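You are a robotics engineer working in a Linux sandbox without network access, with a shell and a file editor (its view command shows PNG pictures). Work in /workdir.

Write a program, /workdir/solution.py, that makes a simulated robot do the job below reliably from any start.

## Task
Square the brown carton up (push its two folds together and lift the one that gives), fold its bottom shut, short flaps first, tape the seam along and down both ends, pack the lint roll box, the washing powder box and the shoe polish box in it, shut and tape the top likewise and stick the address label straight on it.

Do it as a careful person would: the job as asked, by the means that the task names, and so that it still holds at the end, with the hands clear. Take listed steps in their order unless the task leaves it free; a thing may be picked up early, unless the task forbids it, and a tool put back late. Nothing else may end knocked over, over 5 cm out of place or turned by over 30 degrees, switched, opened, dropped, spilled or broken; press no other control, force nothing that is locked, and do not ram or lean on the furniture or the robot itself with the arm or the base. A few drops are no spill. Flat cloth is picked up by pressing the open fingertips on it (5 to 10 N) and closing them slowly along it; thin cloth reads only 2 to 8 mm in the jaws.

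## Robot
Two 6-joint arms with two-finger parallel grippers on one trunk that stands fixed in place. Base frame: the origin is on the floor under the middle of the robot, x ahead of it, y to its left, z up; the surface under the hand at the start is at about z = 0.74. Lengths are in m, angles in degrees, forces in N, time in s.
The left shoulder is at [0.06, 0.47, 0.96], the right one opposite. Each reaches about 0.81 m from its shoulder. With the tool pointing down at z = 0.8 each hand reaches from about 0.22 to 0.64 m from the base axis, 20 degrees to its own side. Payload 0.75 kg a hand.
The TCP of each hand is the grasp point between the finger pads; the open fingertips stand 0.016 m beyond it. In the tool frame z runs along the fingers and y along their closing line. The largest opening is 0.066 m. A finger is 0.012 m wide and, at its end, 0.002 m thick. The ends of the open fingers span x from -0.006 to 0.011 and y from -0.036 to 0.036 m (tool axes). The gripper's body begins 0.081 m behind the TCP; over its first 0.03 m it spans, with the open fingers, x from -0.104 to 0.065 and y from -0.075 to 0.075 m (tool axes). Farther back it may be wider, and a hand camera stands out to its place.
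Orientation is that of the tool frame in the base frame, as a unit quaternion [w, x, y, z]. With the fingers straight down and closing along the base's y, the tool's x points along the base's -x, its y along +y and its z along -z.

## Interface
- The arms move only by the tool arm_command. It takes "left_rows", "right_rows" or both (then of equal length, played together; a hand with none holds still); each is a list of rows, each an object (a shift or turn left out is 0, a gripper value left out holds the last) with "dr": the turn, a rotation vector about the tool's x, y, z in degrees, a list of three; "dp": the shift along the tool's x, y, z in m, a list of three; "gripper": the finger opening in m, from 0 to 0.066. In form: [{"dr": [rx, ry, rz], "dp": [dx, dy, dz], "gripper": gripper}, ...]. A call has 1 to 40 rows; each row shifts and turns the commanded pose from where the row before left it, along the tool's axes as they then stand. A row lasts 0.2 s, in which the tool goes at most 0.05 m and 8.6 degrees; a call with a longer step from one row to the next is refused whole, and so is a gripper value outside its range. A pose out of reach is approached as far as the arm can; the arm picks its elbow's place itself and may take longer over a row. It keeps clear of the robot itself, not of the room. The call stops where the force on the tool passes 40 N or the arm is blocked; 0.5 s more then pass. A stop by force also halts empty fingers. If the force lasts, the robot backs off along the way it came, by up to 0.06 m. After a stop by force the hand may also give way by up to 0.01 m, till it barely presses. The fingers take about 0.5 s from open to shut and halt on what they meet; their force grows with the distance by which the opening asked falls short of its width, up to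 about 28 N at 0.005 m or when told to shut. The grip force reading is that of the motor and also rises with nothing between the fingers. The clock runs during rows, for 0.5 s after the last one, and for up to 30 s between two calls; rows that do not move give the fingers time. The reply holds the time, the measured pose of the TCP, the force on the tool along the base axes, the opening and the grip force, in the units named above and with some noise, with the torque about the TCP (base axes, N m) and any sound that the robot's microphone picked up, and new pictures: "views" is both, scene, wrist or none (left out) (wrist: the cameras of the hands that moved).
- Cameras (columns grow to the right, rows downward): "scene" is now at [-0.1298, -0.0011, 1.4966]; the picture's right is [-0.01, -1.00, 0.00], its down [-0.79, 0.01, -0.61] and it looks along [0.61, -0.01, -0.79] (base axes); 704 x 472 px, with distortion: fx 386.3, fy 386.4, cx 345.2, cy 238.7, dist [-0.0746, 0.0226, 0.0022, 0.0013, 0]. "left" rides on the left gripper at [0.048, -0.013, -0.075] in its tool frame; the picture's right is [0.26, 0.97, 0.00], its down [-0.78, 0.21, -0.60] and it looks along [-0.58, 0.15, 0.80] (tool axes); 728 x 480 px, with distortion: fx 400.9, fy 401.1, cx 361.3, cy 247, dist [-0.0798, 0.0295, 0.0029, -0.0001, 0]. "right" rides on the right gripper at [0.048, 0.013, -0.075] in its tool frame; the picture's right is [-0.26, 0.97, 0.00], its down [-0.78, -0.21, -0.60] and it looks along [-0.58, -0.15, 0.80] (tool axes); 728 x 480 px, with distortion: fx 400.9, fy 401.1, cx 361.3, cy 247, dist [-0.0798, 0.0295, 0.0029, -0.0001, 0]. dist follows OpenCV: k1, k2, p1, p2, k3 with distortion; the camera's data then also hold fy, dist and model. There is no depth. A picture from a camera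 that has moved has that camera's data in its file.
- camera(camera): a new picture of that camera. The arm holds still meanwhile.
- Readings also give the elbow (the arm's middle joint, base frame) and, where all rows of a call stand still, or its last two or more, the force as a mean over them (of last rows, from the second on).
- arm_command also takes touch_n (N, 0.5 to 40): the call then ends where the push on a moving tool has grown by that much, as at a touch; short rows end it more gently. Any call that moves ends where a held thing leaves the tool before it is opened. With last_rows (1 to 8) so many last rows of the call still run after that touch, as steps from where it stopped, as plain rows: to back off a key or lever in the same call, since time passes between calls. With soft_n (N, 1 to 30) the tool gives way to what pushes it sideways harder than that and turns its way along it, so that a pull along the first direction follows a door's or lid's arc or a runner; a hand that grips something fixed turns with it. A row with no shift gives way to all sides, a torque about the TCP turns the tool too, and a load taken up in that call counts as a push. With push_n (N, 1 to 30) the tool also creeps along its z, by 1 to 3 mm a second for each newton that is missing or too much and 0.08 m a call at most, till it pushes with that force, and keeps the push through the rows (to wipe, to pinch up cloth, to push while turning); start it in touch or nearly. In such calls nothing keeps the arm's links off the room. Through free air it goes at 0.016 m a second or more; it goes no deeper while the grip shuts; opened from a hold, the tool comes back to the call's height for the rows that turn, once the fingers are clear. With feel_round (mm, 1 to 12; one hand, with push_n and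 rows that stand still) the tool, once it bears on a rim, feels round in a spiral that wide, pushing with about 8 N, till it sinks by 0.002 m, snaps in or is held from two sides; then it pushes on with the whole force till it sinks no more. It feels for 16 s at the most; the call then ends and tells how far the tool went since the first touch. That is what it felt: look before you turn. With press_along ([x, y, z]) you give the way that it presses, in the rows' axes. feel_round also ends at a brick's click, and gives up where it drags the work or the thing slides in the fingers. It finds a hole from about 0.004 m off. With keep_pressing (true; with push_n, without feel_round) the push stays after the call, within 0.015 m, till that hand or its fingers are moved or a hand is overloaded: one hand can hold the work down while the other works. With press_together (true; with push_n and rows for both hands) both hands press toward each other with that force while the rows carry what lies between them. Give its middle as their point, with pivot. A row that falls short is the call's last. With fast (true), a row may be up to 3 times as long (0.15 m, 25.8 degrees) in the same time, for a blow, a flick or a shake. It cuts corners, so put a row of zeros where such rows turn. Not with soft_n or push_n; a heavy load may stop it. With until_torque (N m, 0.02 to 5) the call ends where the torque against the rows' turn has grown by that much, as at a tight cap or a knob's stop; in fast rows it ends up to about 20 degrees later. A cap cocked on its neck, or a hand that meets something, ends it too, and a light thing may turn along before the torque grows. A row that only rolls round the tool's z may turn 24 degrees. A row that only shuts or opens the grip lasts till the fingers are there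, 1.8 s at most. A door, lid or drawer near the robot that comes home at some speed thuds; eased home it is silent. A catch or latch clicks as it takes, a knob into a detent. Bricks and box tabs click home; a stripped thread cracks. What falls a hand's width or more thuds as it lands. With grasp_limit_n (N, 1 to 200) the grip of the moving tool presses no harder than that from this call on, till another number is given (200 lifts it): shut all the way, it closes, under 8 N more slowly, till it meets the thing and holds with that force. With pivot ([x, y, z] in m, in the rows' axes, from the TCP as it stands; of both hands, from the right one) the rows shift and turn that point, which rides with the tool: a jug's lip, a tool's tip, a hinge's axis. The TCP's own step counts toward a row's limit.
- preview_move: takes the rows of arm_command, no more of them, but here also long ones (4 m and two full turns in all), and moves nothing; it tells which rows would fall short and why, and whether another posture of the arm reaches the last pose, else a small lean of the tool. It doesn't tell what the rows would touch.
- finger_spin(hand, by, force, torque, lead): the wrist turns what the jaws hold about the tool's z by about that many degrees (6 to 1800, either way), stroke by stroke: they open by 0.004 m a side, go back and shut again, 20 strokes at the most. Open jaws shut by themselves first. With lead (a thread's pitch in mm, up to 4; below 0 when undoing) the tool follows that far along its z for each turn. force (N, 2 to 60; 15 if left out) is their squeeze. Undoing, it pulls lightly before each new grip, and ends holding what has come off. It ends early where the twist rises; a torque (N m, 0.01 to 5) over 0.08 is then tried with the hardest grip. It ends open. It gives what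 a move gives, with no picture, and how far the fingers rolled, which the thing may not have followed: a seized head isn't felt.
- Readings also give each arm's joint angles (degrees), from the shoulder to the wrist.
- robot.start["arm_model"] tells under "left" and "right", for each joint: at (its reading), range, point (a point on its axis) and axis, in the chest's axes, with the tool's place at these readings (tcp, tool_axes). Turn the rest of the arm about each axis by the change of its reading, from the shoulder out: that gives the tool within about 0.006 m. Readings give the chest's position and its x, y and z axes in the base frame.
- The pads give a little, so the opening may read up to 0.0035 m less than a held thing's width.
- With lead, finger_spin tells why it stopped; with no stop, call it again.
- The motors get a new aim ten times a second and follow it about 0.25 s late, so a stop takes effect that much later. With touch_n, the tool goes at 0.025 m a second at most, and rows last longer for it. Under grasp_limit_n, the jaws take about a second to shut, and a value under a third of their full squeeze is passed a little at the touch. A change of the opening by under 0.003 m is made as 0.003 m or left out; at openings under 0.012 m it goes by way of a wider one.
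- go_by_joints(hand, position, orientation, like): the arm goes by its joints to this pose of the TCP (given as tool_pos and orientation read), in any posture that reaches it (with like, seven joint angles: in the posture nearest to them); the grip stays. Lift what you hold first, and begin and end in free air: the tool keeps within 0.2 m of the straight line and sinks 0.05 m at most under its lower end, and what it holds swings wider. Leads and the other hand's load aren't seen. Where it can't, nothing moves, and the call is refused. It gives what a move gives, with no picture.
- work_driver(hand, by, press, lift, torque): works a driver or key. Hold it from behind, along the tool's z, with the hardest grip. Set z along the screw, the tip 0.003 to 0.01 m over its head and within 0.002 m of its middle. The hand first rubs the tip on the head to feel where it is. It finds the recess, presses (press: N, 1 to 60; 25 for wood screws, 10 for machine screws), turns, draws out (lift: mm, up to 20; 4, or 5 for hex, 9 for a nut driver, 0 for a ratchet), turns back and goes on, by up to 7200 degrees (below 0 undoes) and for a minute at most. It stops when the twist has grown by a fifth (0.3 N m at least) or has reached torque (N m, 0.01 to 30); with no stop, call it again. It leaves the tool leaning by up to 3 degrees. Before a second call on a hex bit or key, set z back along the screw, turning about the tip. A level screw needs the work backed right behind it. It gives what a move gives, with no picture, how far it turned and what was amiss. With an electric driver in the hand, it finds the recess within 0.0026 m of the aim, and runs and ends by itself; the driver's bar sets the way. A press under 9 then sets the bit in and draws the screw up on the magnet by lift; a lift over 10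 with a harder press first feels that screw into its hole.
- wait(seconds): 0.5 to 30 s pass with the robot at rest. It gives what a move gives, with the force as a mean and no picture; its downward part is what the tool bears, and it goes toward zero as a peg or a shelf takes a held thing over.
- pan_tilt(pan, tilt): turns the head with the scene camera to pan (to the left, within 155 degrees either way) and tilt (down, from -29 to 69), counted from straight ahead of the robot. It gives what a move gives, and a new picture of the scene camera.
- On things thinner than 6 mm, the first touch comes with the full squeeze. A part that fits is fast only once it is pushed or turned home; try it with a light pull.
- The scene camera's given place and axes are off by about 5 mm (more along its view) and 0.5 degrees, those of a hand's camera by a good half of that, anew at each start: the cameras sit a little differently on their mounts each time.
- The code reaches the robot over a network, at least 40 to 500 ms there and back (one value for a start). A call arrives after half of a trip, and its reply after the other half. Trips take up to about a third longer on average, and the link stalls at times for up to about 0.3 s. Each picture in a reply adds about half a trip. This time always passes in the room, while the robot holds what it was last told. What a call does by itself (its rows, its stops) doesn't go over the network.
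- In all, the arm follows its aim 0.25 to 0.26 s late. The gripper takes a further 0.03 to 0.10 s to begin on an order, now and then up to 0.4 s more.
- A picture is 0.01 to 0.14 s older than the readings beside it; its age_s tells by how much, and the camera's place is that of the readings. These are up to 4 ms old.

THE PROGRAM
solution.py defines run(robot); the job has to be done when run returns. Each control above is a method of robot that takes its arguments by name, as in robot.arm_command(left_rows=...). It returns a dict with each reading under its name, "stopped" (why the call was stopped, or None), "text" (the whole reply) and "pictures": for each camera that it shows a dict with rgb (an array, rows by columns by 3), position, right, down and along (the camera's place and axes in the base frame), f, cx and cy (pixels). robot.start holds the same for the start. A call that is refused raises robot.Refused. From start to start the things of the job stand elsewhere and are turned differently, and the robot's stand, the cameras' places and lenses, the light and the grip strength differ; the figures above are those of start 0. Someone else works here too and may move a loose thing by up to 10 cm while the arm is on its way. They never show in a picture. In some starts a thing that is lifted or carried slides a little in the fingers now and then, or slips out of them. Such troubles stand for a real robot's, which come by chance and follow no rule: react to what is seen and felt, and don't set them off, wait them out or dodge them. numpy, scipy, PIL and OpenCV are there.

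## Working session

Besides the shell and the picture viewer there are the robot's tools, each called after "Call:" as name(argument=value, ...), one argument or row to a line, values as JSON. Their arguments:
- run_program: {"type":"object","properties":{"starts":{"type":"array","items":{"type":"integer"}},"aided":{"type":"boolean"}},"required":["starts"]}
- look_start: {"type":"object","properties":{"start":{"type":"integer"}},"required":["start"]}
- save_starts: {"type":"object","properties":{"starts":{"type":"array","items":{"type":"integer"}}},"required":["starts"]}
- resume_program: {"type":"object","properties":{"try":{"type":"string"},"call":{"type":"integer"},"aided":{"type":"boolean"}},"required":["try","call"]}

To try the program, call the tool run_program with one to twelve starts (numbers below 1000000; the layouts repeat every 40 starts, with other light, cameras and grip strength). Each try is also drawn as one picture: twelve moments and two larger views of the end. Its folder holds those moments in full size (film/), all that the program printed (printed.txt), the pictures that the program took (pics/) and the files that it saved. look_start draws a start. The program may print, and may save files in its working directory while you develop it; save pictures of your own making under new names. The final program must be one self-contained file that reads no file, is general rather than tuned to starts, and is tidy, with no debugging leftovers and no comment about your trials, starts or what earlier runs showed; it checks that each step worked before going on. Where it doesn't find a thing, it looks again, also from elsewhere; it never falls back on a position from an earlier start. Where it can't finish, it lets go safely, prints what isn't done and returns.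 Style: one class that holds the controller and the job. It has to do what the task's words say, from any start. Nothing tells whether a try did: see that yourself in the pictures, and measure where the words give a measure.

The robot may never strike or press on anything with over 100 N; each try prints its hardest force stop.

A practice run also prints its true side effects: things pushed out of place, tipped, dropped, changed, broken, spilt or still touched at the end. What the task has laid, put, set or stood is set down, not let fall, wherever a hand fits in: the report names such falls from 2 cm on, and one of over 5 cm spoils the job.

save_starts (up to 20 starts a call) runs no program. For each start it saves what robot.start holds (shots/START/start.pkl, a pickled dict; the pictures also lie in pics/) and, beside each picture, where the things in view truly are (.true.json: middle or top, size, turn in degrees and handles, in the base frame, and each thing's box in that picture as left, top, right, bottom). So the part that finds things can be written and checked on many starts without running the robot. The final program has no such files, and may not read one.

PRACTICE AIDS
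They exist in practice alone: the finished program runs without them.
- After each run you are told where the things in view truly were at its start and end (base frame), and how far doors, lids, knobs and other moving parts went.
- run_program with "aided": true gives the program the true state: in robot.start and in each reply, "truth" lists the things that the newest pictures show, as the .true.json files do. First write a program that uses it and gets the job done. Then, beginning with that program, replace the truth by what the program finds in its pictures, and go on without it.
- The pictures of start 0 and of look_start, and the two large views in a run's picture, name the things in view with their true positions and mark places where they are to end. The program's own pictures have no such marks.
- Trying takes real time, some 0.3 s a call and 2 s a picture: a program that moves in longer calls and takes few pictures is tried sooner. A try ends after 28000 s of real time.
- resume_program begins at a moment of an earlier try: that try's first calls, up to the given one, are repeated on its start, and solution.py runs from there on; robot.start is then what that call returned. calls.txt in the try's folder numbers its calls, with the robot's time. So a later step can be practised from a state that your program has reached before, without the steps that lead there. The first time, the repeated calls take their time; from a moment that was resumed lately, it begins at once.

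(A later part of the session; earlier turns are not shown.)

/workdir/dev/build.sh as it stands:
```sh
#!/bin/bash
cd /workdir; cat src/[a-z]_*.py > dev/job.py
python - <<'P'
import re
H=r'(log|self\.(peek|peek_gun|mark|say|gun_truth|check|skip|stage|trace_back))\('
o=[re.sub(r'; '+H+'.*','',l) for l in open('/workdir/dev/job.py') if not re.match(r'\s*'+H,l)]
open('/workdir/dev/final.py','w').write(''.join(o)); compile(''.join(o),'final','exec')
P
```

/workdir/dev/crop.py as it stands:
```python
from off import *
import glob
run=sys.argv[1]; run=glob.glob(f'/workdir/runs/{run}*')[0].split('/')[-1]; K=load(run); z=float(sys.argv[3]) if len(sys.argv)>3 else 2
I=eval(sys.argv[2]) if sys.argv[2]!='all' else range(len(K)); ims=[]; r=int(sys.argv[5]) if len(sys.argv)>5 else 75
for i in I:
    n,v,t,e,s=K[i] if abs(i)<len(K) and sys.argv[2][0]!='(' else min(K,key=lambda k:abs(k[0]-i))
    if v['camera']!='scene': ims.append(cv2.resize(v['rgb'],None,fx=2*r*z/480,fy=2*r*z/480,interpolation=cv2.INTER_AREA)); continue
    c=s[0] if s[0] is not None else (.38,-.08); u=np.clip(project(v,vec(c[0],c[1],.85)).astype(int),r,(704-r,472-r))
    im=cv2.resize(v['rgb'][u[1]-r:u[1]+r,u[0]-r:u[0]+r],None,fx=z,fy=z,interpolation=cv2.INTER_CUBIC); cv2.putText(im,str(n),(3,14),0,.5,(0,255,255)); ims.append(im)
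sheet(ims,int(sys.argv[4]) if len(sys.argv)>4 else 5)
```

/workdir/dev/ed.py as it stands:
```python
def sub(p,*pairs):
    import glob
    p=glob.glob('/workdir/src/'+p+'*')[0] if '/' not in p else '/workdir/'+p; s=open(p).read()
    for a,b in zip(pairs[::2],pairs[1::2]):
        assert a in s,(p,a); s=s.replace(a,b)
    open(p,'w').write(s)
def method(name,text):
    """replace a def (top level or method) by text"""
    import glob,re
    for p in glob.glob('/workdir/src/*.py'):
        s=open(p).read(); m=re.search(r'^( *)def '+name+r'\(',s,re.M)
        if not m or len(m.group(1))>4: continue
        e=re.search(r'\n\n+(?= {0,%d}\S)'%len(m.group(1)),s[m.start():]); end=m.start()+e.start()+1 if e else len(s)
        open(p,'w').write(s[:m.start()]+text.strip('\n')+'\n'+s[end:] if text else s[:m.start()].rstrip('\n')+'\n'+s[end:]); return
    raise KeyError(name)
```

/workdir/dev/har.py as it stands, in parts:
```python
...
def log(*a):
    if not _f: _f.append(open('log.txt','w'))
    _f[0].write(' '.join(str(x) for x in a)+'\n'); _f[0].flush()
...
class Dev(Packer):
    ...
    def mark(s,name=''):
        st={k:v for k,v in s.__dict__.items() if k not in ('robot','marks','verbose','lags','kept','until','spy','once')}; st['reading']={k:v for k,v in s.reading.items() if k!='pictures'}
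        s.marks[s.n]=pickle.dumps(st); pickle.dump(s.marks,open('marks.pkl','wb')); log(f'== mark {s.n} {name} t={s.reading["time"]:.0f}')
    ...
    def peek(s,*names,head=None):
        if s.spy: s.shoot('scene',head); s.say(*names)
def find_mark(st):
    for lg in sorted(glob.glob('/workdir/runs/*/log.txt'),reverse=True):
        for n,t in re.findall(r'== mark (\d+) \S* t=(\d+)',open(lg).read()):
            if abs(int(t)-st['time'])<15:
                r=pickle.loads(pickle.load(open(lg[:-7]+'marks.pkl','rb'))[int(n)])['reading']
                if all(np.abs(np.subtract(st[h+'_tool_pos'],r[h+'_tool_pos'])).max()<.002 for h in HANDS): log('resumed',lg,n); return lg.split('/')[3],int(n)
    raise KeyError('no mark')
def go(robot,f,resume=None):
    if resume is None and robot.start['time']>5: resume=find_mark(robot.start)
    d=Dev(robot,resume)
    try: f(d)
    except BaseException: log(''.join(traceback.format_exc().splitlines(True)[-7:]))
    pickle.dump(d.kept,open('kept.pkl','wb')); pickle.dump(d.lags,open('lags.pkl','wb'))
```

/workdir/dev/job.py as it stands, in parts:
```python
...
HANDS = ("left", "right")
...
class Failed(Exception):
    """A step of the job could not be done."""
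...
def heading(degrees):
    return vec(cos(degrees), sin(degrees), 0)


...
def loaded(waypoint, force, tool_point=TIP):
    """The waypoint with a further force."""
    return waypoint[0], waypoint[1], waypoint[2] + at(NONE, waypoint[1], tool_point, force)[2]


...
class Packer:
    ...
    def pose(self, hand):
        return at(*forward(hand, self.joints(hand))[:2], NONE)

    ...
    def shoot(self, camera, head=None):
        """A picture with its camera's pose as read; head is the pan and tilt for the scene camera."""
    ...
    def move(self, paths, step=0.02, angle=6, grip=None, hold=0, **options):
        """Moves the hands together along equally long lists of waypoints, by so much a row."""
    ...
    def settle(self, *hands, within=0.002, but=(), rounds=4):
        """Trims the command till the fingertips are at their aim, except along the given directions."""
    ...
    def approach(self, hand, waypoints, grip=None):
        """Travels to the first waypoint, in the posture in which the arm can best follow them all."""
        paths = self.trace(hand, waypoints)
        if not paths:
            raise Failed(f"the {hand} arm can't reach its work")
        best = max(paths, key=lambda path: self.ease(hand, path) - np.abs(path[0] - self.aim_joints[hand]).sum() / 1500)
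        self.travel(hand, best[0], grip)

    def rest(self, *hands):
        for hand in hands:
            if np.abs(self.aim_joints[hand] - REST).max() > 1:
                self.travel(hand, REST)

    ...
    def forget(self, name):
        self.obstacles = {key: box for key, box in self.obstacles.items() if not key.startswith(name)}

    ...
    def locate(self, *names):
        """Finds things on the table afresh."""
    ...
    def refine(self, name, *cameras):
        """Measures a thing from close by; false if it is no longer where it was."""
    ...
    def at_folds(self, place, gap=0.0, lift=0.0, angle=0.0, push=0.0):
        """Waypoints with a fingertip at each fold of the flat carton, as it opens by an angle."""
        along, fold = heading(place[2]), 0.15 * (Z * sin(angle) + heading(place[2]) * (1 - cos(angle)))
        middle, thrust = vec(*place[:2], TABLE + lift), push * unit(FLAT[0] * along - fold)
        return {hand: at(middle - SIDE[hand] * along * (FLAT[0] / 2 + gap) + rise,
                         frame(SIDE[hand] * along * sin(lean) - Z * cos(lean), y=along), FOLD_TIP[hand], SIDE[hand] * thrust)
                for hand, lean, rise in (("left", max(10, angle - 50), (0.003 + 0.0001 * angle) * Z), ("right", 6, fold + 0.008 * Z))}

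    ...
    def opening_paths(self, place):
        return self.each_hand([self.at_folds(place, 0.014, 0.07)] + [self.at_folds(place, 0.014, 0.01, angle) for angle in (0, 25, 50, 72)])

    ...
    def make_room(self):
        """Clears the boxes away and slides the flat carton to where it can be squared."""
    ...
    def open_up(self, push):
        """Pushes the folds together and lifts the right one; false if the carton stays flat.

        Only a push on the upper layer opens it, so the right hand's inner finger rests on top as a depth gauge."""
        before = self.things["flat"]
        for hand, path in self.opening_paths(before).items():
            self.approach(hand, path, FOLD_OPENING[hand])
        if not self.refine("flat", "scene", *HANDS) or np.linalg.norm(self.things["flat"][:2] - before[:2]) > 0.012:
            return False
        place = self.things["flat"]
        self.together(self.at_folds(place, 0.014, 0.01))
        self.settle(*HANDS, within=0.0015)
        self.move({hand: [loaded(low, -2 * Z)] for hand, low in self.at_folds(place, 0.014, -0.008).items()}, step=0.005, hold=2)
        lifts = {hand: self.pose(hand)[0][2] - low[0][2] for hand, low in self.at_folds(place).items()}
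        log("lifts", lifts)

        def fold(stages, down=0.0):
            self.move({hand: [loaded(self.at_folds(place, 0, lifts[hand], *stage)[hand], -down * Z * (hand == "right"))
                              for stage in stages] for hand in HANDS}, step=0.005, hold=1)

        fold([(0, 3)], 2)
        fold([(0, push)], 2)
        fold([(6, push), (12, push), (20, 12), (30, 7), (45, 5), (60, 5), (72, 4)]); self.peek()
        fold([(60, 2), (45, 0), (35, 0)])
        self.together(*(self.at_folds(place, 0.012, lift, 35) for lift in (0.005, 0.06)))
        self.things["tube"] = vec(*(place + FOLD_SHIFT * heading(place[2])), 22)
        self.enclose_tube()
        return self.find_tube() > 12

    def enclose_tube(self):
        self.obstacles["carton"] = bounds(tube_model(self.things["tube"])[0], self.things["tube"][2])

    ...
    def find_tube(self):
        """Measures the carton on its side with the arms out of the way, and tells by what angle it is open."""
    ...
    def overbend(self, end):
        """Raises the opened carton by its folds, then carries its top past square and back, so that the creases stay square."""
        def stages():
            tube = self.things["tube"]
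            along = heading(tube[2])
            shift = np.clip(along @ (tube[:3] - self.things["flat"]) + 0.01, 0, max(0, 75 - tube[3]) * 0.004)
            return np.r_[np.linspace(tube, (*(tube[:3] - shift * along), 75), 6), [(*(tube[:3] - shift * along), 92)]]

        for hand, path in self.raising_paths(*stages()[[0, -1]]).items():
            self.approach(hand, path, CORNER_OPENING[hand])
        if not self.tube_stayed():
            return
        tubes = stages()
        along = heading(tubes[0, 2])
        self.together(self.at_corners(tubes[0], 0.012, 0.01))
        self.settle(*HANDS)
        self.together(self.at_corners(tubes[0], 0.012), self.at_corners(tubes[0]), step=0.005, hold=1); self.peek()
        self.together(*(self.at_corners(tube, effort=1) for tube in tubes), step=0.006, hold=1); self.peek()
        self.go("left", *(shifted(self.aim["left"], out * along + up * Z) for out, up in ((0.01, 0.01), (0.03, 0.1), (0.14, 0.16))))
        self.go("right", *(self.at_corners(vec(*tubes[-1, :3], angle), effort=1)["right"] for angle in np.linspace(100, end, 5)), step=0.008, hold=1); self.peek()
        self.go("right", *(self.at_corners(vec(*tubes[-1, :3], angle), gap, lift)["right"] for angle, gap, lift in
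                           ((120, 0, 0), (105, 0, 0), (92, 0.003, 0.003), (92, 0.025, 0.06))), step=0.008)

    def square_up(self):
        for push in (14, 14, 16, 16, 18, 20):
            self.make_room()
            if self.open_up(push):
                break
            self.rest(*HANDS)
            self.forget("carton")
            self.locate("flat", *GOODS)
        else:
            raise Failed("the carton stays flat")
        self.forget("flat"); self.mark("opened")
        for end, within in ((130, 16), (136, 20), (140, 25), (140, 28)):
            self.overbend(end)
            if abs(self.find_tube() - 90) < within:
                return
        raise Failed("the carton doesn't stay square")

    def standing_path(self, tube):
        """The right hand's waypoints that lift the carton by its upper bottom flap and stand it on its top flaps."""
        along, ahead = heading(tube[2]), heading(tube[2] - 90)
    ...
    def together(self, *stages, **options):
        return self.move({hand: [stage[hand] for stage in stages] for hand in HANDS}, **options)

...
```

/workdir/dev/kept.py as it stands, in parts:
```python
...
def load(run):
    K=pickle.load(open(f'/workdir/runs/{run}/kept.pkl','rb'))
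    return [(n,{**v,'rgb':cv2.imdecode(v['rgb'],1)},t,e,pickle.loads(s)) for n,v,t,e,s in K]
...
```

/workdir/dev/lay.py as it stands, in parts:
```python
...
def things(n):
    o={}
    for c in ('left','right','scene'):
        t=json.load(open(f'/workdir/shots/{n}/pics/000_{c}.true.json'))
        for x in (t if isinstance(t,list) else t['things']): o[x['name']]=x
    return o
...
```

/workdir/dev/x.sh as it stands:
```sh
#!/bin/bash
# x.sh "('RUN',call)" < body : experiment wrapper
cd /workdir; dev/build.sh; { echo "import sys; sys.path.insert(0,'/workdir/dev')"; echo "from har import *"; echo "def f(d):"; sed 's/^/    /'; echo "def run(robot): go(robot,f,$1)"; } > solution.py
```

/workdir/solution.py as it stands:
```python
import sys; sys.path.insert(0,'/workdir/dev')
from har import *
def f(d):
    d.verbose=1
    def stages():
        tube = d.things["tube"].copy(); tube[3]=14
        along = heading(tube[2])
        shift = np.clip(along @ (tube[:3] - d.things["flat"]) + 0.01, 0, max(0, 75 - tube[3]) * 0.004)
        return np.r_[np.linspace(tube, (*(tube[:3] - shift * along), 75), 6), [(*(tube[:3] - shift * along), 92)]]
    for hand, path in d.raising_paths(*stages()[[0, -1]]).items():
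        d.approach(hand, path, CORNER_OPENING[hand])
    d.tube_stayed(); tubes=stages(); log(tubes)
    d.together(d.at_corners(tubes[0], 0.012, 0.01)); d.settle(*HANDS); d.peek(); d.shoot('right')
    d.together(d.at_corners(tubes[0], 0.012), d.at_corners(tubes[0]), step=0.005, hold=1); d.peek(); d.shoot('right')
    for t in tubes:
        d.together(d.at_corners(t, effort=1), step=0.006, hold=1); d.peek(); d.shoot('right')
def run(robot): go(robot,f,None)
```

Call:
resume_program(
  try="162_start49",
  call=165,
  aided=true,
)

```text
start 49: the program ran to its end; ended at 370 s after 33 calls; force stops 0; side effects: post carton right is still touched; post carton back is still touched; post carton left is still touched; picture: runs/164_start49/film.png
truly, at the start (base frame, m): brown carton middle [0.32, 0.053, 0.742], turned -113.0 degrees; lint roll box middle [0.545, 0.121, 0.763], turned 88.0 degrees; brown carton inside top [0.279, 0.071, 0.818], turned -113.0 degrees; washing powder box middle [0.552, 0.036, 0.76], turned 70.0 degrees; shoe polish box middle [0.512, -0.14, 0.758], turned -145.0 degrees; address label middle [0.483, 0.277, 0.815], turned -64.0 degrees; label feeder middle [0.507, 0.289, 0.777], turned -64.0 degrees; brown carton back top flap middle [0.344, -0.119, 0.751], turned to 0.0 degrees (shut 90.0, open 0.0); brown carton back wall middle [0.262, -0.085, 0.751], turned to 178.0 degrees (shut 90.0, open 0.0); brown carton front top flap middle [0.402, 0.019, 0.742], turned to 0.0 degrees (shut 90.0, open 0.0); brown carton left wall middle [0.333, 0.086, 0.748], turned to 2.0 degrees (shut 90.0, open 0.0); brown carton left top flap middle [0.412, 0.053, 0.748], turned to 0.0 degrees (shut 90.0, open 0.0);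 brown carton back bottom flap middle [0.18, -0.05, 0.751], turned to 0.0 degrees (shut 90.0, open 0.0); brown carton left bottom flap middle [0.255, 0.119, 0.748], turned to 0.0 degrees (shut 90.0, open 0.0); brown carton front bottom flap middle [0.238, 0.088, 0.742], turned to 0.0 degrees (shut 90.0, open 0.0); twin castor middle [0.455, 0.533, 0.784], turned -90.0 degrees
truly, at the end (base frame, m): brown carton middle [0.344, -0.071, 0.742], turned -88.0 degrees; lint roll box middle [0.545, 0.121, 0.763], turned 88.0 degrees; washing powder box middle [0.552, 0.036, 0.76], turned 70.0 degrees; shoe polish box middle [0.588, -0.137, 0.758], turned 147.0 degrees; address label middle [0.483, 0.277, 0.815], turned -64.0 degrees; brown carton left wall middle [0.34, 0.039, 0.819], turned to 88.8 degrees (shut 90.0, open 0.0); brown carton right wall middle [0.348, -0.184, 0.819], turned to 88.8 degrees (shut 90.0, open 0.0); brown carton left bottom flap middle [0.255, 0.036, 0.819], turned to 0.0 degrees (shut 90.0, open 0.0); brown carton back wall middle [0.344, -0.074, 0.895], turned to 91.2 degrees (shut 90.0, open 0.0); brown carton left top flap middle [0.424, 0.043, 0.819], turned to 0.0 degrees (shut 90.0, open 0.0); brown carton right bottom flap middle [0.263, -0.187, 0.818], turned to 0.0 degrees (shut 90.0, open 0.0); brown carton right top flap middle [0.433, -0.181, 0.818], turned to 0.0 degrees (shut 90.0, open 0.0); brown carton back bottom flap middle [0.255, -0.077, 0.895], turned to 0.0 degrees (shut 90.0, open 0.0); brown carton back top flap middle [0.433, -0.07, 0.895], turned to 0.0 degrees (shut 90.0, open 0.0); brown carton front bottom flap middle [0.255, -0.074, 0.742], turned to 0.2 degrees (shut 90.0, open 0.0); red tape gun middle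 [0.408, -0.361, 0.769], turned 8.0 degrees
truly, parts that move: brown carton back top flap turns from 90 (shut) to 0 (open) degrees: 0 at the start, 0 to 0 on the way, 0 at the end; brown carton back wall turns from 90 (shut) to 0 (open) degrees: 178 at the start, 91.2 to 178 on the way, 91.2 at the end; brown carton front top flap turns from 90 (shut) to 0 (open) degrees: 0 at the start, 0 to 0.2 on the way, 0.2 at the end; brown carton left wall turns from 90 (shut) to 0 (open) degrees: 2 at the start, 2 to 88.8 on the way, 88.8 at the end; brown carton left top flap turns from 90 (shut) to 0 (open) degrees: 0 at the start, 0 to 0 on the way, 0 at the end; brown carton back bottom flap turns from 90 (shut) to 0 (open) degrees: 0 at the start, 0 to 0 on the way, 0 at the end; brown carton left bottom flap turns from 90 (shut) to 0 (open) degrees: 0 at the start, 0 to 0 on the way, 0 at the end; brown carton front bottom flap turns from 90 (shut) to 0 (open) degrees: 0 at the start, 0 to 0.2 on the way, 0.2 at the end
```

```bash
cd /workdir; cut -c1-220 runs/164*/log.txt | tail -19; cd dev; python crop.py 164 'range(2,18,2)' 1.6 4 90
```

```text
 [ 0.339 -0.07  93.817 92.   ]]
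#172 l [0.324 0.14  0.758] e[ 1  0 -1] F[0 0 1] w0.000 q[ 48  29 110  11  34  43] r [ 0.349 -0.229  0.785] e[1 0 1] F[1 0 3] w0.041 q[ 24  20 126  54  35 -25]
#173 T carton:[0.333, 0.012, 0.742] y-86 t0 lw=19
#175 l [0.326 0.128 0.748] e[ 0  0 -1] F[-2  4  1] w0.000 q[ 49  31 108  11  33  44] r [ 0.349 -0.218  0.776] e[0 1 0] F[-3 -2  1] w0.041 q[ 26  22 125  56  34 -25]
#176 T carton:[0.333, 0.013, 0.742] y-86 t0 lw=15
#178 l [0.322 0.118 0.75 ] e[ 4  9 -3] F[-2  2  1] w0.000 q[ 50  31 107  12  34  44] r [ 0.345 -0.212  0.776] e[ 4 -5  0] F[-3 -2  2] w0.041 q[ 27  23 125  57  34 -26]
#179 T carton:[0.333, 0.015, 0.742] y-87 t0 lw=15
#181 l [0.326 0.102 0.754] e[ 1  9 -6] F[-4  6  5] w0.000 q[ 51  32 104  11  35  46] r [ 0.345 -0.216  0.806] e[ 4 -7  1] F[ 2  0 -4] w0.041 q[ 26  18 125  50  38 -19]
#182 T carton:[0.336, 0.004, 0.743] y-87 t1 lw=25
#184 l [0.33  0.087 0.757] e[-2  7 -7] F[-4  9  8] w0.000 q[ 52  34 100  10  37  48] r [ 0.346 -0.218  0.832] e[ 3 -4  2] F[-1 -1 -5] w0.041 q[ 26  13 124  46  41 -14]
#185 T carton:[0.339, -0.013, 0.744] y-87 t1 lw=35
#187 l [0.334 0.073 0.759] e[-4  5 -8] F[-4 10  8] w0.000 q[53 35 96  9 39 50] r [ 0.346 -0.215  0.854] e[ 2 -2  3] F[ 0 -2 -4] w0.041 q[ 26  10 123  43  43  -8]
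#188 T carton:[0.342, -0.03, 0.748] y-88 t3 lw=43
#190 l [0.337 0.058 0.761] e[-6  3 -9] F[-4 12 12] w0.000 q[53 36 95 11 37 49] r [ 0.348 -0.208  0.872] e[0 1 3] F[ 1 -4 -3] w0.043 q[ 27   9 121  40  45  -4]
#191 T carton:[0.345, -0.048, 0.747] y-88 t3 lw=56
#193 l [0.335 0.043 0.756] e[-4  1 -3] F[ 3  3 -2] w0.000 q[ 51  36 101  34  26  27] r [ 0.348 -0.2    0.885] e[-1  1  1] F[ 0 -4 -1] w0.045 q[ 29   8 119  38  47   0]
#194 T carton:[0.346, -0.069, 0.746] y-87 t2 lw=70
#196 l [0.332 0.045 0.757] e[-1  0 -3] F[-1  9  4] w0.000 q[ 47  36 112  95  25 -37] r [ 0.344 -0.165  0.884] e[1 4 7] F[-2 -7 17] w0.047 q[ 34  10 115  37  45   7]
#197 T carton:[0.344, -0.071, 0.742] y-88 t0 lw=89
```

```bash
cd /workdir/dev; python - <<'E'
from ed import *
sub('g_','''            tube = self.things["tube"]
            along = heading(tube[2])
            shift''','''            tube = vec(*self.things["tube"][:3], np.interp(self.things["tube"][3], (0, 12, 30, 70, 180), (0, 10, 15, 70, 180)))
            along = heading(tube[2])
            shift''',
'''then carries its top past square and back, so that the creases stay square."""''','''then carries its top past square and back, so that the creases stay square.

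        The right hand first presses a sagging carton lower, which brings the outer finger surely behind the fold."""''',
'''        """Pushes the folds together and lifts the right one; false if the carton stays flat.
''','''        """Pushes the folds together and lifts the right one; tells by what angle the carton stays open.
''','''> 0.012:
            return False
        place = self.things["flat"]''','''> 0.012:
            return 0
        place = self.things["flat"]''',
'''        self.enclose_tube()
        return self.find_tube() > 12''','''        self.forget("flat")
        self.enclose_tube()
        return self.find_tube()''')
method('square_up','''
    def square_up(self):
        angle, push, end = 0, 15, 131
        for _ in range(10):
            if angle < 7:
                self.make_room(); self.mark("flat")
                angle, push = self.open_up(push), min(push + 1, 20); self.mark("opened")
            else:
                self.overbend(end)
                angle = self.find_tube()
                if abs(angle - 90) < end - 115:
                    return
                end = min(end + 4 * (angle > 50), 142)
            if angle < 7:
                self.rest(*HANDS)
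                self.forget("carton")
                self.locate("flat", *GOODS)
        raise Failed("the carton doesn't stay square")
''')
E
cd ..; dev/x.sh None <<'E'
d.make_room(); d.verbose=1
before = d.things["flat"]
for hand, path in d.opening_paths(before).items(): d.approach(hand, path, FOLD_OPENING[hand])
d.refine("flat", "scene", *HANDS); place = d.things["flat"]; d.mark('hover')
d.together(d.at_folds(place, 0.014, 0.01)); d.settle(*HANDS, within=0.0015)
d.move({hand: [loaded(low, -2 * Z)] for hand, low in d.at_folds(place, 0.014, -0.008).items()}, step=0.005, hold=2)
lifts = {hand: d.pose(hand)[0][2] - low[0][2] for hand, low in d.at_folds(place).items()}; log(lifts)
def fold(stages, down=0.0):
    d.move({hand: [loaded(d.at_folds(place, 0, lifts[hand], *stage)[hand], -down * Z * (hand == "right")) for stage in stages] for hand in HANDS}, step=0.005, hold=1); d.peek(); d.shoot('left'); d.shoot('right')
fold([(0,3)],2); fold([(0,14)],2); fold([(6,14)]); fold([(12,14)]); fold([(20,12)])
E
```

```text
(no output)
```

Call:
resume_program(
  try="162_start51",
  call=86,
  aided=true,
)

```text
start 51: the program ran to its end; ended at 228 s after 50 calls; force stops 0; side effects: none; picture: runs/165_start51/film.png
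truly, at the start (base frame, m): brown carton middle [0.385, 0.077, 0.742], turned -99.0 degrees; lint roll box middle [0.61, 0.091, 0.763], turned 134.0 degrees; brown carton inside top [0.341, 0.084, 0.818], turned -99.0 degrees; washing powder box middle [0.5, 0.282, 0.76], turned -92.0 degrees; shoe polish box middle [0.57, -0.087, 0.758], turned -52.0 degrees; address label middle [0.6, 0.289, 0.815], turned -94.0 degrees; brown carton back bottom flap middle [0.273, -0.056, 0.751], turned to 0.0 degrees (shut 90.0, open 0.0); brown carton back wall middle [0.36, -0.071, 0.751], turned to 178.0 degrees (shut 90.0, open 0.0); brown carton back top flap middle [0.448, -0.086, 0.751], turned to 0.0 degrees (shut 90.0, open 0.0); brown carton front bottom flap middle [0.298, 0.091, 0.742], turned to 0.0 degrees (shut 90.0, open 0.0); brown carton left bottom flap middle [0.307, 0.125, 0.748], turned to 0.0 degrees (shut 90.0, open 0.0); brown carton left wall middle [0.391, 0.111, 0.748], turned to 2.0 degrees (shut 90.0, open 0.0); brown carton front top flap middle [0.473, 0.062, 0.742], turned to 0.0 degrees (shut 90.0, open 0.0); label feeder middle [0.626, 0.287, 0.777], turned -94.0 degrees; brown carton left top flap middle [0.475, 0.097, 0.748], turned to 0.0 degrees (shut 90.0, open 0.0); twin castor middle [0.555, 0.532, 0.784], turned -90.0 degrees
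truly, at the end (base frame, m): brown carton middle [0.39, 0.064, 0.742], turned -99.0 degrees; lint roll box middle [0.61, 0.091, 0.763], turned 134.0 degrees; brown carton inside top [0.346, 0.071, 0.818], turned -99.0 degrees; washing powder box middle [0.5, 0.282, 0.76], turned -92.0 degrees; shoe polish box middle [0.57, -0.087, 0.758], turned -52.0 degrees; address label middle [0.6, 0.289, 0.815], turned -94.0 degrees; brown carton front bottom flap middle [0.302, 0.078, 0.742], turned to 0.0 degrees (shut 90.0, open 0.0); brown carton left bottom flap middle [0.311, 0.113, 0.748], turned to 0.0 degrees (shut 90.0, open 0.0); brown carton left wall middle [0.395, 0.099, 0.748], turned to 2.0 degrees (shut 90.0, open 0.0); brown carton back bottom flap middle [0.278, -0.07, 0.751], turned to 0.0 degrees (shut 90.0, open 0.0); brown carton back wall middle [0.366, -0.084, 0.751], turned to 178.0 degrees (shut 90.0, open 0.0); brown carton left top flap middle [0.479, 0.086, 0.748], turned to 0.0 degrees (shut 90.0, open 0.0); brown carton right wall middle [0.36, -0.118, 0.744], turned to 2.0 degrees (shut 90.0, open 0.0); brown carton back top flap middle [0.454, -0.098, 0.751], turned to 0.0 degrees (shut 90.0, open 0.0); red tape gun middle [0.524, -0.355, 0.769], turned -5.0 degrees; label feeder middle [0.626, 0.287, 0.777], turned -94.0 degrees
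truly, parts that move: brown carton back bottom flap turns from 90 (shut) to 0 (open) degrees: 0 at the start, 0 to 0 on the way, 0 at the end; brown carton back wall turns from 90 (shut) to 0 (open) degrees: 178 at the start, 178 to 178 on the way, 178 at the end; brown carton back top flap turns from 90 (shut) to 0 (open) degrees: 0 at the start, 0 to 0 on the way, 0 at the end; brown carton front bottom flap turns from 90 (shut) to 0 (open) degrees: 0 at the start, 0 to 0 on the way, 0 at the end; brown carton left bottom flap turns from 90 (shut) to 0 (open) degrees: 0 at the start, 0 to 0 on the way, 0 at the end; brown carton left wall turns from 90 (shut) to 0 (open) degrees: 2 at the start, 2 to 2 on the way, 2 at the end; brown carton front top flap turns from 90 (shut) to 0 (open) degrees: 0 at the start, 0 to 0 on the way, 0 at the end; brown carton left top flap turns from 90 (shut) to 0 (open) degrees: 0 at the start, 0 to 0 on the way, 0 at the end
```

```bash
cd /workdir; cut -c1-220 runs/165*/log.txt | tail -16; cd dev; python crop.py 165 '[4,5,7,8,10,11,13,14,16,17]' 1.8 4 90
```

```text
#112 l [0.346 0.087 0.756] e[ 2  1 -1] F[ 0 -1  2] w0.000 q[50 36 95 10 41 43] r [ 0.35  -0.3    0.761] e[1 1 1] F[2 0 2] w0.032 q[ 27  20 126  10  33  18]
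#113 l [0.348 0.088 0.754] e[0 0 1] F[-4  3  1] w0.000 q[50 36 95 10 41 44] r [ 0.349 -0.299  0.761] e[2 0 2] F[ 2  1 -3] w0.032 q[ 27  20 126  10  33  18]
#114 r [ 0.35  -0.299  0.761] e[1 0 1] F[ 0  0 -3] w0.032 q[ 27  20 125  10  33  18]
#115 r [ 0.351 -0.298  0.763] e[ 0 -1  0] F[ 0  0 -4] w0.032 q[ 27  20 125  10  33  18]
#116 l [0.35  0.086 0.747] e[-3  2 -9] F[-8 10 22] w0.000 q[50 38 95 10 39 43] r [ 0.354 -0.297  0.747] e[-3 -1 -2] F[1 0 1] w0.032 q[ 27  23 125  11  29  17]
{'left': np.float64(0.0010383275188878827), 'right': np.float64(-0.006141956951514538)}
#117 l [0.346 0.068 0.748] e[ 2  5 -1] F[-2  4  0] w0.000 q[52 39 92  9 41 45] r [ 0.352 -0.279  0.749] e[-1 -5 -3] F[-4 -2  0] w0.032 q[ 30  23 124  11  30  20]
#118 T carton:[0.39, 0.064, 0.742] y-99 t0 lw=2
#121 l [0.332 0.046 0.754] e[16 27 -7] F[-1  2  0] w0.000 q[54 39 91 10 41 45] r [ 0.348 -0.26   0.752] e[  3 -24  -5] F[-3 -1  2] w0.032 q[ 32  23 123  12  30  20]
#122 T carton:[0.39, 0.064, 0.742] y-99 t0 lw=2
#125 l [0.334 0.045 0.754] e[14 28 -7] F[ 2 -2 -1] w0.000 q[54 39 90 10 40 45] r [ 0.349 -0.259  0.769] e[  1 -24  -7] F[ 2  0 -2] w0.032 q[ 32  20 123  11  33  21]
#126 T carton:[0.39, 0.064, 0.742] y-99 t0 lw=2
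#129 l [0.334 0.045 0.754] e[14 28 -6] F[-2  1 -1] w0.000 q[54 39 90 10 40 46] r [ 0.348 -0.257  0.785] e[  3 -24  -8] F[ 0  0 -4] w0.032 q[ 33  17 123  10  35  22]
#130 T carton:[0.39, 0.064, 0.742] y-99 t0 lw=2
#133 l [0.335 0.046 0.754] e[13 27 -5] F[ 2 -3 -3] w0.000 q[54 39 90 10 40 45] r [ 0.349 -0.255  0.804] e[  2 -20  -6] F[ 0 -1 -4] w0.032 q[ 33  15 121   9  39  24]
#134 T carton:[0.39, 0.064, 0.742] y-99 t0 lw=2
```

```bash
cd /workdir; cut -c1-220 runs/165*/log.txt | head -14; grep -h "^refine flat" runs/1[2-6]*/log.txt | awk '{print substr($NF,1,4)}' | sort | uniq -c | tr '\n' ' '; sed -n '/STAGE1 /,/#126/p' runs/162_start51/log.txt | cut -c1-200
```

```text
resumed /workdir/runs/162_start54/log.txt 86
refine shoe polish box [  0.517  -0.305 121.351] [-0.005 -0.002  9.929] 0.052787824542629466
refine shoe polish box [  0.517  -0.307 120.797] [-0.004 -0.003  9.375] 0.052096979590859245
refine washing powder box [ 0.517 -0.076 86.656] [-0.008  0.011 -1.278] 0.06544389870286994
#103 l [0.342 0.52  1.079] e[ 1  0 -2] F[ 0 -1 -1] w0.000 q[-10 -20 105   0  85   0]
#104 l [0.346 0.087 0.817] e[ -5 430 260] F[-3  3  1] w0.000 q[50 29 94  8 49 46]
#106 r [ 0.342 -0.52   1.077] e[1 0 0] F[ 3 -1  2] w0.032 q[-10 -20 105   0  85   0]
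#107 r [ 0.35  -0.299  0.822] e[  -9 -219  255] F[1 0 1] w0.032 q[ 27  10 124   8  44  21]
refine flat [ 0.347 -0.113 81.622] [-0.002  0.001 -8.815] 0.060942558900071234
== mark 111 hover t=209
#112 l [0.346 0.087 0.756] e[ 2  1 -1] F[ 0 -1  2] w0.000 q[50 36 95 10 41 43] r [ 0.35  -0.3    0.761] e[1 1 1] F[2 0 2] w0.032 q[ 27  20 126  10  33  18]
#113 l [0.348 0.088 0.754] e[0 0 1] F[-4  3  1] w0.000 q[50 36 95 10 41 44] r [ 0.349 -0.299  0.761] e[2 0 2] F[ 2  1 -3] w0.032 q[ 27  20 126  10  33  18]
#114 r [ 0.35  -0.299  0.761] e[1 0 1] F[ 0  0 -3] w0.032 q[ 27  20 125  10  33  18]
#115 r [ 0.351 -0.298  0.763] e[ 0 -1  0] F[ 0  0 -4] w0.032 q[ 27  20 125  10  33  18]
      1 0.06       1 0.15       1 0.16       1 0.17       6 0.18       6 0.19      16 0.20      28 0.21      26 0.22      21 0.23      19 0.24      10 0.25       5 0.26       5 0.27       2 0.29 == mark 86 STAGE1 t=130
refine flat [ 0.369 -0.003 80.396] [0.    0.002 0.356] 0.22711013289624607
lifts {'left': np.float64(-0.0026647896408064087), 'right': np.float64(-0.004924026376699642)}
found tube [ 0.392  0.078 78.709  1.844] 0.29329146375292386
#108 T carton:[0.391, 0.085, 0.742] y-100 t0 lw=2
refine flat [ 0.374  0.003 79.145] [ 0.     0.    -0.072] 0.27173194465145256
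slid flat [ 0.374  0.003 79.217] [  0.36   -0.075 102.   ]
#126 T carton:[0.344, 0.002, 0.742] y-76 t0 lw=2
```

```bash
cd /workdir/dev; python - <<'E'
from ed import *
s=open('har.py').read()
a=s.index('def find_mark'); b=s.index('def go(')
s=s[:a]+'''def find_mark(st):
    F=[]
    for lg in sorted(glob.glob('/workdir/runs/*/log.txt'),reverse=True):
        for n,t in re.findall(r'== mark (\\d+) \\S* t=(\\d+)',open(lg).read()):
            if abs(int(t)-st['time'])<15:
                r=pickle.loads(pickle.load(open(lg[:-7]+'marks.pkl','rb'))[int(n)])['reading']
                F.append((max(np.abs(np.subtract(st[h+'_tool_pos'],r[h+'_tool_pos'])).max() for h in HANDS)+abs(r['time']-st['time'])*2e-4+len(F)*1e-7,lg,int(n)))
    e,lg,n=min(F); log('resumed',lg,n,round(e,4)); return lg.split('/')[3],n
'''+s[b:]
open('har.py','w').write(s)
E
```

```text
(no output)
```

Call:
resume_program(
  try="162_start51",
  call=86,
  aided=true,
)

```text
start 51: the program ran to its end; ended at 232 s after 62 calls; force stops 2, the hardest at 44 N; side effects: none; picture: runs/166_start51/film.png
truly, at the start (base frame, m): brown carton middle [0.385, 0.077, 0.742], turned -99.0 degrees; lint roll box middle [0.61, 0.091, 0.763], turned 134.0 degrees; brown carton inside top [0.341, 0.084, 0.818], turned -99.0 degrees; washing powder box middle [0.5, 0.282, 0.76], turned -92.0 degrees; shoe polish box middle [0.57, -0.087, 0.758], turned -52.0 degrees; address label middle [0.6, 0.289, 0.815], turned -94.0 degrees; brown carton back bottom flap middle [0.273, -0.056, 0.751], turned to 0.0 degrees (shut 90.0, open 0.0); brown carton back wall middle [0.36, -0.071, 0.751], turned to 178.0 degrees (shut 90.0, open 0.0); brown carton back top flap middle [0.448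, -0.086, 0.751], turned to 0.0 degrees (shut 90.0, open 0.0); brown carton front bottom flap middle [0.298, 0.091, 0.742], turned to 0.0 degrees (shut 90.0, open 0.0); brown carton left bottom flap middle [0.307, 0.125, 0.748], turned to 0.0 degrees (shut 90.0, open 0.0); brown carton left wall middle [0.391, 0.111, 0.748], turned to 2.0 degrees (shut 90.0, open 0.0); brown carton front top flap middle [0.473, 0.062, 0.742], turned to 0.0 degrees (shut 90.0, open 0.0); label feeder middle [0.626, 0.287, 0.777], turned -94.0 degrees; brown carton left top flap middle [0.475, 0.097, 0.748], turned to 0.0 degrees (shut 90.0, open 0.0); twin castor middle [0.555, 0.532, 0.784], turned -90.0 degrees
truly, at the end (base frame, m): brown carton middle [0.351, -0.058, 0.742], turned -83.0 degrees; lint roll box middle [0.61, 0.091, 0.763], turned 134.0 degrees; brown carton inside top [0.307, -0.063, 0.819], turned -83.0 degrees; washing powder box middle [0.5, 0.282, 0.76], turned -92.0 degrees; shoe polish box middle [0.57, -0.087, 0.758], turned -52.0 degrees; address label middle [0.6, 0.289, 0.815], turned -94.0 degrees; brown carton left wall middle [0.346, -0.023, 0.748], turned to 2.0 degrees (shut 90.0, open 0.0); brown carton left bottom flap middle [0.262, -0.034, 0.748], turned to 0.4 degrees (shut 90.0, open 0.0); brown carton front bottom flap middle [0.263, -0.069, 0.742], turned to -0.0 degrees (shut 90.0, open 0.0); brown carton left top flap middle [0.43, -0.012, 0.748], turned to 0.0 degrees (shut 90.0, open 0.0); brown carton back wall middle [0.37, -0.206, 0.751], turned to 178.0 degrees (shut 90.0, open 0.0); brown carton front top flap middle [0.439, -0.046, 0.742], turned to 0.0 degrees (shut 90.0, open 0.0); brown carton back bottom flap middle [0.282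, -0.218, 0.751], turned to 0.0 degrees (shut 90.0, open 0.0); brown carton back top flap middle [0.458, -0.195, 0.751], turned to 0.0 degrees (shut 90.0, open 0.0); red tape gun middle [0.525, -0.359, 0.769], turned -19.0 degrees; label feeder middle [0.626, 0.287, 0.777], turned -94.0 degrees
truly, parts that move: brown carton back bottom flap turns from 90 (shut) to 0 (open) degrees: 0 at the start, 0 to 0 on the way, 0 at the end; brown carton back wall turns from 90 (shut) to 0 (open) degrees: 178 at the start, 178 to 178 on the way, 178 at the end; brown carton back top flap turns from 90 (shut) to 0 (open) degrees: 0 at the start, 0 to 0 on the way, 0 at the end; brown carton front bottom flap turns from 90 (shut) to 0 (open) degrees: 0 at the start, -0.1 to 0 on the way, -0 at the end; brown carton left bottom flap turns from 90 (shut) to 0 (open) degrees: 0 at the start, 0 to 0.4 on the way, 0.4 at the end; brown carton left wall turns from 90 (shut) to 0 (open) degrees: 2 at the start, 2 to 2 on the way, 2 at the end; brown carton front top flap turns from 90 (shut) to 0 (open) degrees: 0 at the start, 0 to 0 on the way, 0 at the end; brown carton left top flap turns from 90 (shut) to 0 (open) degrees: 0 at the start, 0 to 0 on the way, 0 at the end
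```

```bash
cd /workdir; cut -c1-220 runs/166*/log.txt | sed -n '1p;6,40p'; cd dev; python crop.py 166 '[4,5,7,8,10,11,13,14,16,17]' 1.8 4 90
```

```text
resumed /workdir/runs/152_start72/log.txt 86 0.0011
#118 l [0.336 0.441 1.081] e[ 7 78 -4] F[3 0 2] w0.000 q[  2 -22 106   5  86  -5]
#119 l [0.323 0.047 0.816] e[ 18 470 261] F[-2  4  1] w0.000 q[56 32 90  5 49 62]
#121 r [ 0.342 -0.521  1.08 ] e[ 1  1 -4] F[-2  0 -2] w0.032 q[-10 -21 105   0  85   0]
#122 r [ 0.383 -0.333  0.822] e[ -43 -185  255] F[0 0 2] w0.032 q[ 19  13 119   8  47   4]
refine flat [ 0.357 -0.152 99.219] [ 0.001  0.    -0.291] 0.19972754580435584
== mark 126 hover t=216
#127 l [0.32  0.051 0.76 ] e[ 4 -3 -4] F[ 1  0 -4] w0.000 q[56 38 91  6 43 61] r [ 0.385 -0.333  0.777] e[  2  -1 -15] F[0 0 5] w0.032 q[ 19  20 120  10  39   3] stopped in row 4 (right hand): the force on the tool passe
#128 l [0.328 0.042 0.763] e[ -3   5 -26] F[ 0  0 -2] w0.000 q[56 38 91  6 41 61] r [ 0.395 -0.329  0.778] e[ -8  -4 -34] F[-1  0  7] w0.032 q[ 19  20 120  10  37   3] stopped in row 6 (right hand): the force on the tool
{'left': np.float64(0.017567396022928006), 'right': np.float64(0.025565965261672097)}
#129 l [0.328 0.025 0.776] e[ -1   9 -13] F[-3  5  1] w0.000 q[57 38 87  6 44 62] r [ 0.386 -0.315  0.781] e[-2 -5 -2] F[-1 -1  0] w0.032 q[ 22  20 119   9  39   5]
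#130 T carton:[0.35, -0.074, 0.742] y-81 t0 lw=2
#133 l [0.319 0.008 0.782] e[  8  25 -19] F[-1  3  0] w0.000 q[59 38 85  7 44 62] r [ 0.378 -0.293  0.782] e[  7 -26  -4] F[-2 -2  2] w0.032 q[ 25  20 119  11  39   6]
#134 T carton:[0.351, -0.058, 0.742] y-83 t0 lw=2
#137 l [0.319 0.007 0.783] e[  8  26 -19] F[0 2 0] w0.000 q[59 38 85  7 43 62] r [ 0.378 -0.29   0.8  ] e[  7 -28  -6] F[ 0  1 -3] w0.032 q[ 25  17 118  10  42   7]
#138 T carton:[0.351, -0.058, 0.742] y-83 t0 lw=2
#141 l [0.32  0.005 0.784] e[  7  28 -19] F[ 1 -2  0] w0.000 q[59 38 85  7 43 62] r [ 0.376 -0.288  0.815] e[  8 -28  -5] F[ 1  0 -3] w0.032 q[ 26  15 118  10  45   8]
#142 T carton:[0.351, -0.058, 0.742] y-83 t0 lw=2
#145 l [0.321 0.007 0.783] e[  7  27 -18] F[ 1 -2 -1] w0.000 q[59 38 85  6 43 62] r [ 0.376 -0.286  0.834] e[  7 -24  -5] F[ 0  0 -3] w0.032 q[ 26  13 117   9  48   8]
#146 T carton:[0.351, -0.058, 0.742] y-83 t0 lw=2
```

```bash
cd /workdir; sed -i "s/go(robot,f,None)/go(robot,f,('162_start51',86))/" solution.py; sed -n 84,88p runs/162_start51/calls.txt | cut -c1-100
```

```text
84 129.7 s arm_command
85 130.5 s go_by_joints
86 138.4 s camera
87 146.0 s arm_command
88 149.8 s arm_command
```

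Call:
resume_program(
  try="162_start51",
  call=86,
  aided=true,
)

```text
start 51: the program ran to its end; ended at 172 s after 34 calls; force stops 0; side effects: post carton back is still touched; post carton left is still touched; picture: runs/167_start51/film.png
truly, at the start (base frame, m): brown carton middle [0.385, 0.077, 0.742], turned -99.0 degrees; lint roll box middle [0.61, 0.091, 0.763], turned 134.0 degrees; brown carton inside top [0.341, 0.084, 0.818], turned -99.0 degrees; washing powder box middle [0.5, 0.282, 0.76], turned -92.0 degrees; shoe polish box middle [0.57, -0.087, 0.758], turned -52.0 degrees; address label middle [0.6, 0.289, 0.815], turned -94.0 degrees; brown carton back bottom flap middle [0.273, -0.056, 0.751], turned to 0.0 degrees (shut 90.0, open 0.0); brown carton back wall middle [0.36, -0.071, 0.751], turned to 178.0 degrees (shut 90.0, open 0.0); brown carton back top flap middle [0.448, -0.086, 0.751], turned to 0.0 degrees (shut 90.0, open 0.0); brown carton front bottom flap middle [0.298, 0.091, 0.742], turned to 0.0 degrees (shut 90.0, open 0.0); brown carton left bottom flap middle [0.307, 0.125, 0.748], turned to 0.0 degrees (shut 90.0, open 0.0); brown carton left wall middle [0.391, 0.111, 0.748], turned to 2.0 degrees (shut 90.0, open 0.0); brown carton front top flap middle [0.473, 0.062, 0.742], turned to 0.0 degrees (shut 90.0, open 0.0); label feeder middle [0.626, 0.287, 0.777], turned -94.0 degrees; brown carton left top flap middle [0.475, 0.097, 0.748], turned to 0.0 degrees (shut 90.0, open 0.0); twin castor middle [0.555, 0.532, 0.784], turned -90.0 degrees
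truly, at the end (base frame, m): brown carton middle [0.387, 0.075, 0.743], turned -99.0 degrees; lint roll box middle [0.61, 0.091, 0.763], turned 134.0 degrees; brown carton inside top [0.343, 0.081, 0.82], turned -99.0 degrees; washing powder box middle [0.5, 0.282, 0.76], turned -92.0 degrees; shoe polish box middle [0.57, -0.087, 0.758], turned -52.0 degrees; address label middle [0.6, 0.289, 0.815], turned -94.0 degrees; brown carton left wall middle [0.394, 0.116, 0.776], turned to 22.3 degrees (shut 90.0, open 0.0); brown carton back wall middle [0.365, -0.062, 0.802], turned to 157.7 degrees (shut 90.0, open 0.0); brown carton left top flap middle [0.477, 0.102, 0.776], turned to 0.0 degrees (shut 90.0, open 0.0); brown carton right bottom flap middle [0.275, -0.09, 0.769], turned to 0.0 degrees (shut 90.0, open 0.0); brown carton left bottom flap middle [0.31, 0.129, 0.776], turned to 0.0 degrees (shut 90.0, open 0.0); brown carton back top flap middle [0.453, -0.076, 0.802], turned to 0.0 degrees (shut 90.0, open 0.0); brown carton back bottom flap middle [0.278, -0.049, 0.802], turned to 0.0 degrees (shut 90.0, open 0.0); brown carton front bottom flap middle [0.299, 0.089, 0.743], turned to 0.2 degrees (shut 90.0, open 0.0); label feeder middle [0.626, 0.287, 0.777], turned -94.0 degrees; red tape gun middle [0.524, -0.355, 0.769], turned -5.0 degrees
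truly, parts that move: brown carton back bottom flap turns from 90 (shut) to 0 (open) degrees: 0 at the start, 0 to 0 on the way, 0 at the end; brown carton back wall turns from 90 (shut) to 0 (open) degrees: 178 at the start, 157.7 to 178 on the way, 157.7 at the end; brown carton back top flap turns from 90 (shut) to 0 (open) degrees: 0 at the start, 0 to 0 on the way, 0 at the end; brown carton front bottom flap turns from 90 (shut) to 0 (open) degrees: 0 at the start, 0 to 0.2 on the way, 0.2 at the end; brown carton left bottom flap turns from 90 (shut) to 0 (open) degrees: 0 at the start, 0 to 0 on the way, 0 at the end; brown carton left wall turns from 90 (shut) to 0 (open) degrees: 2 at the start, 2 to 22.3 on the way, 22.3 at the end; brown carton front top flap turns from 90 (shut) to 0 (open) degrees: 0 at the start, 0 to 0 on the way, -0 at the end; brown carton left top flap turns from 90 (shut) to 0 (open) degrees: 0 at the start, 0 to 0 on the way, 0 at the end
```

```bash
cd /workdir; cut -c1-220 runs/167*/log.txt | sed -n '4,40p'; cd dev; python crop.py 167 '[4,5,7,8,10,11,13,14]' 1.8 4 90
```

```text
#91 r [ 0.337 -0.187  0.822] e[  -7 -340  253] F[0 1 2] w0.032 q[ 44  18 112   5  45  50]
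refine flat [ 0.369 -0.003 80.224] [0.001 0.002 0.184] 0.22690692215693384
== mark 95 hover t=153
#96 l [0.402 0.196 0.756] e[1 1 0] F[-1 -1  2] w0.000 q[ 34  33 102  14  42  14] r [ 0.337 -0.185  0.762] e[1 0 1] F[0 0 2] w0.032 q[ 44  26 113   6  37  49]
#97 r [ 0.337 -0.185  0.761] e[1 1 2] F[ 3  2 -2] w0.032 q[ 44  26 113   6  36  48]
#98 r [ 0.338 -0.185  0.761] e[0 1 2] F[ 0  1 -3] w0.032 q[ 44  26 113   6  36  49]
#99 r [ 0.338 -0.184  0.763] e[ 0  0 -1] F[ 0  0 -3] w0.032 q[ 44  26 113   6  36  49]
#100 l [0.402 0.197 0.743] e[ 2  0 -5] F[-6  5 21] w0.000 q[ 34  34 103  14  40  13] r [ 0.339 -0.182  0.748] e[-1 -3 -3] F[0 0 2] w0.032 q[ 44  28 113   7  33  47]
{'left': np.float64(-0.002756939828248428), 'right': np.float64(-0.004547546866394581)}
#101 l [0.402 0.184 0.744] e[-1 -1 -1] F[-3  8  3] w0.000 q[ 35  35 100  14  41  15] r [ 0.341 -0.168  0.751] e[-1 -3 -3] F[-5 -7  4] w0.032 q[ 45  29 110   6  35  50]
#102 T carton:[0.385, 0.078, 0.743] y-99 t1 lw=2
#105 l [0.402 0.183 0.744] e[-1 -1 -1] F[-1 16  2] w0.000 q[ 35  35 100  14  41  15] r [ 0.342 -0.167  0.752] e[-2 -3 -4] F[ -5 -16   2] w0.034 q[ 45  29 110   6  35  50]
#106 T carton:[0.386, 0.077, 0.743] y-99 t1 lw=2
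#109 l [0.403 0.183 0.743] e[-2  0  0] F[ 2 17 -1] w0.000 q[ 35  35 100  14  41  15] r [ 0.344 -0.167  0.766] e[-4 -3 -2] F[  0 -13  -5] w0.034 q[ 45  27 110   6  37  50]
#110 T carton:[0.387, 0.077, 0.743] y-99 t1 lw=7
#113 l [0.403 0.182 0.744] e[-2  0  1] F[-2 17 -2] w0.000 q[ 36  35 100  14  41  15] r [ 0.345 -0.166  0.781] e[-4 -2 -2] F[ -2 -13  -4] w0.034 q[ 45  25 109   6  39  51]
#114 T carton:[0.387, 0.076, 0.743] y-99 t1 lw=13
#117 l [0.403 0.182 0.744] e[-2  0  1] F[ 2 11 -2] w0.000 q[ 36  35 100  14  41  15] r [ 0.347 -0.16   0.803] e[-5 -2 -4] F[ -1 -11  -2] w0.034 q[ 45  23 108   5  43  52]
#118 T carton:[0.387, 0.075, 0.743] y-99 t1 lw=22
```

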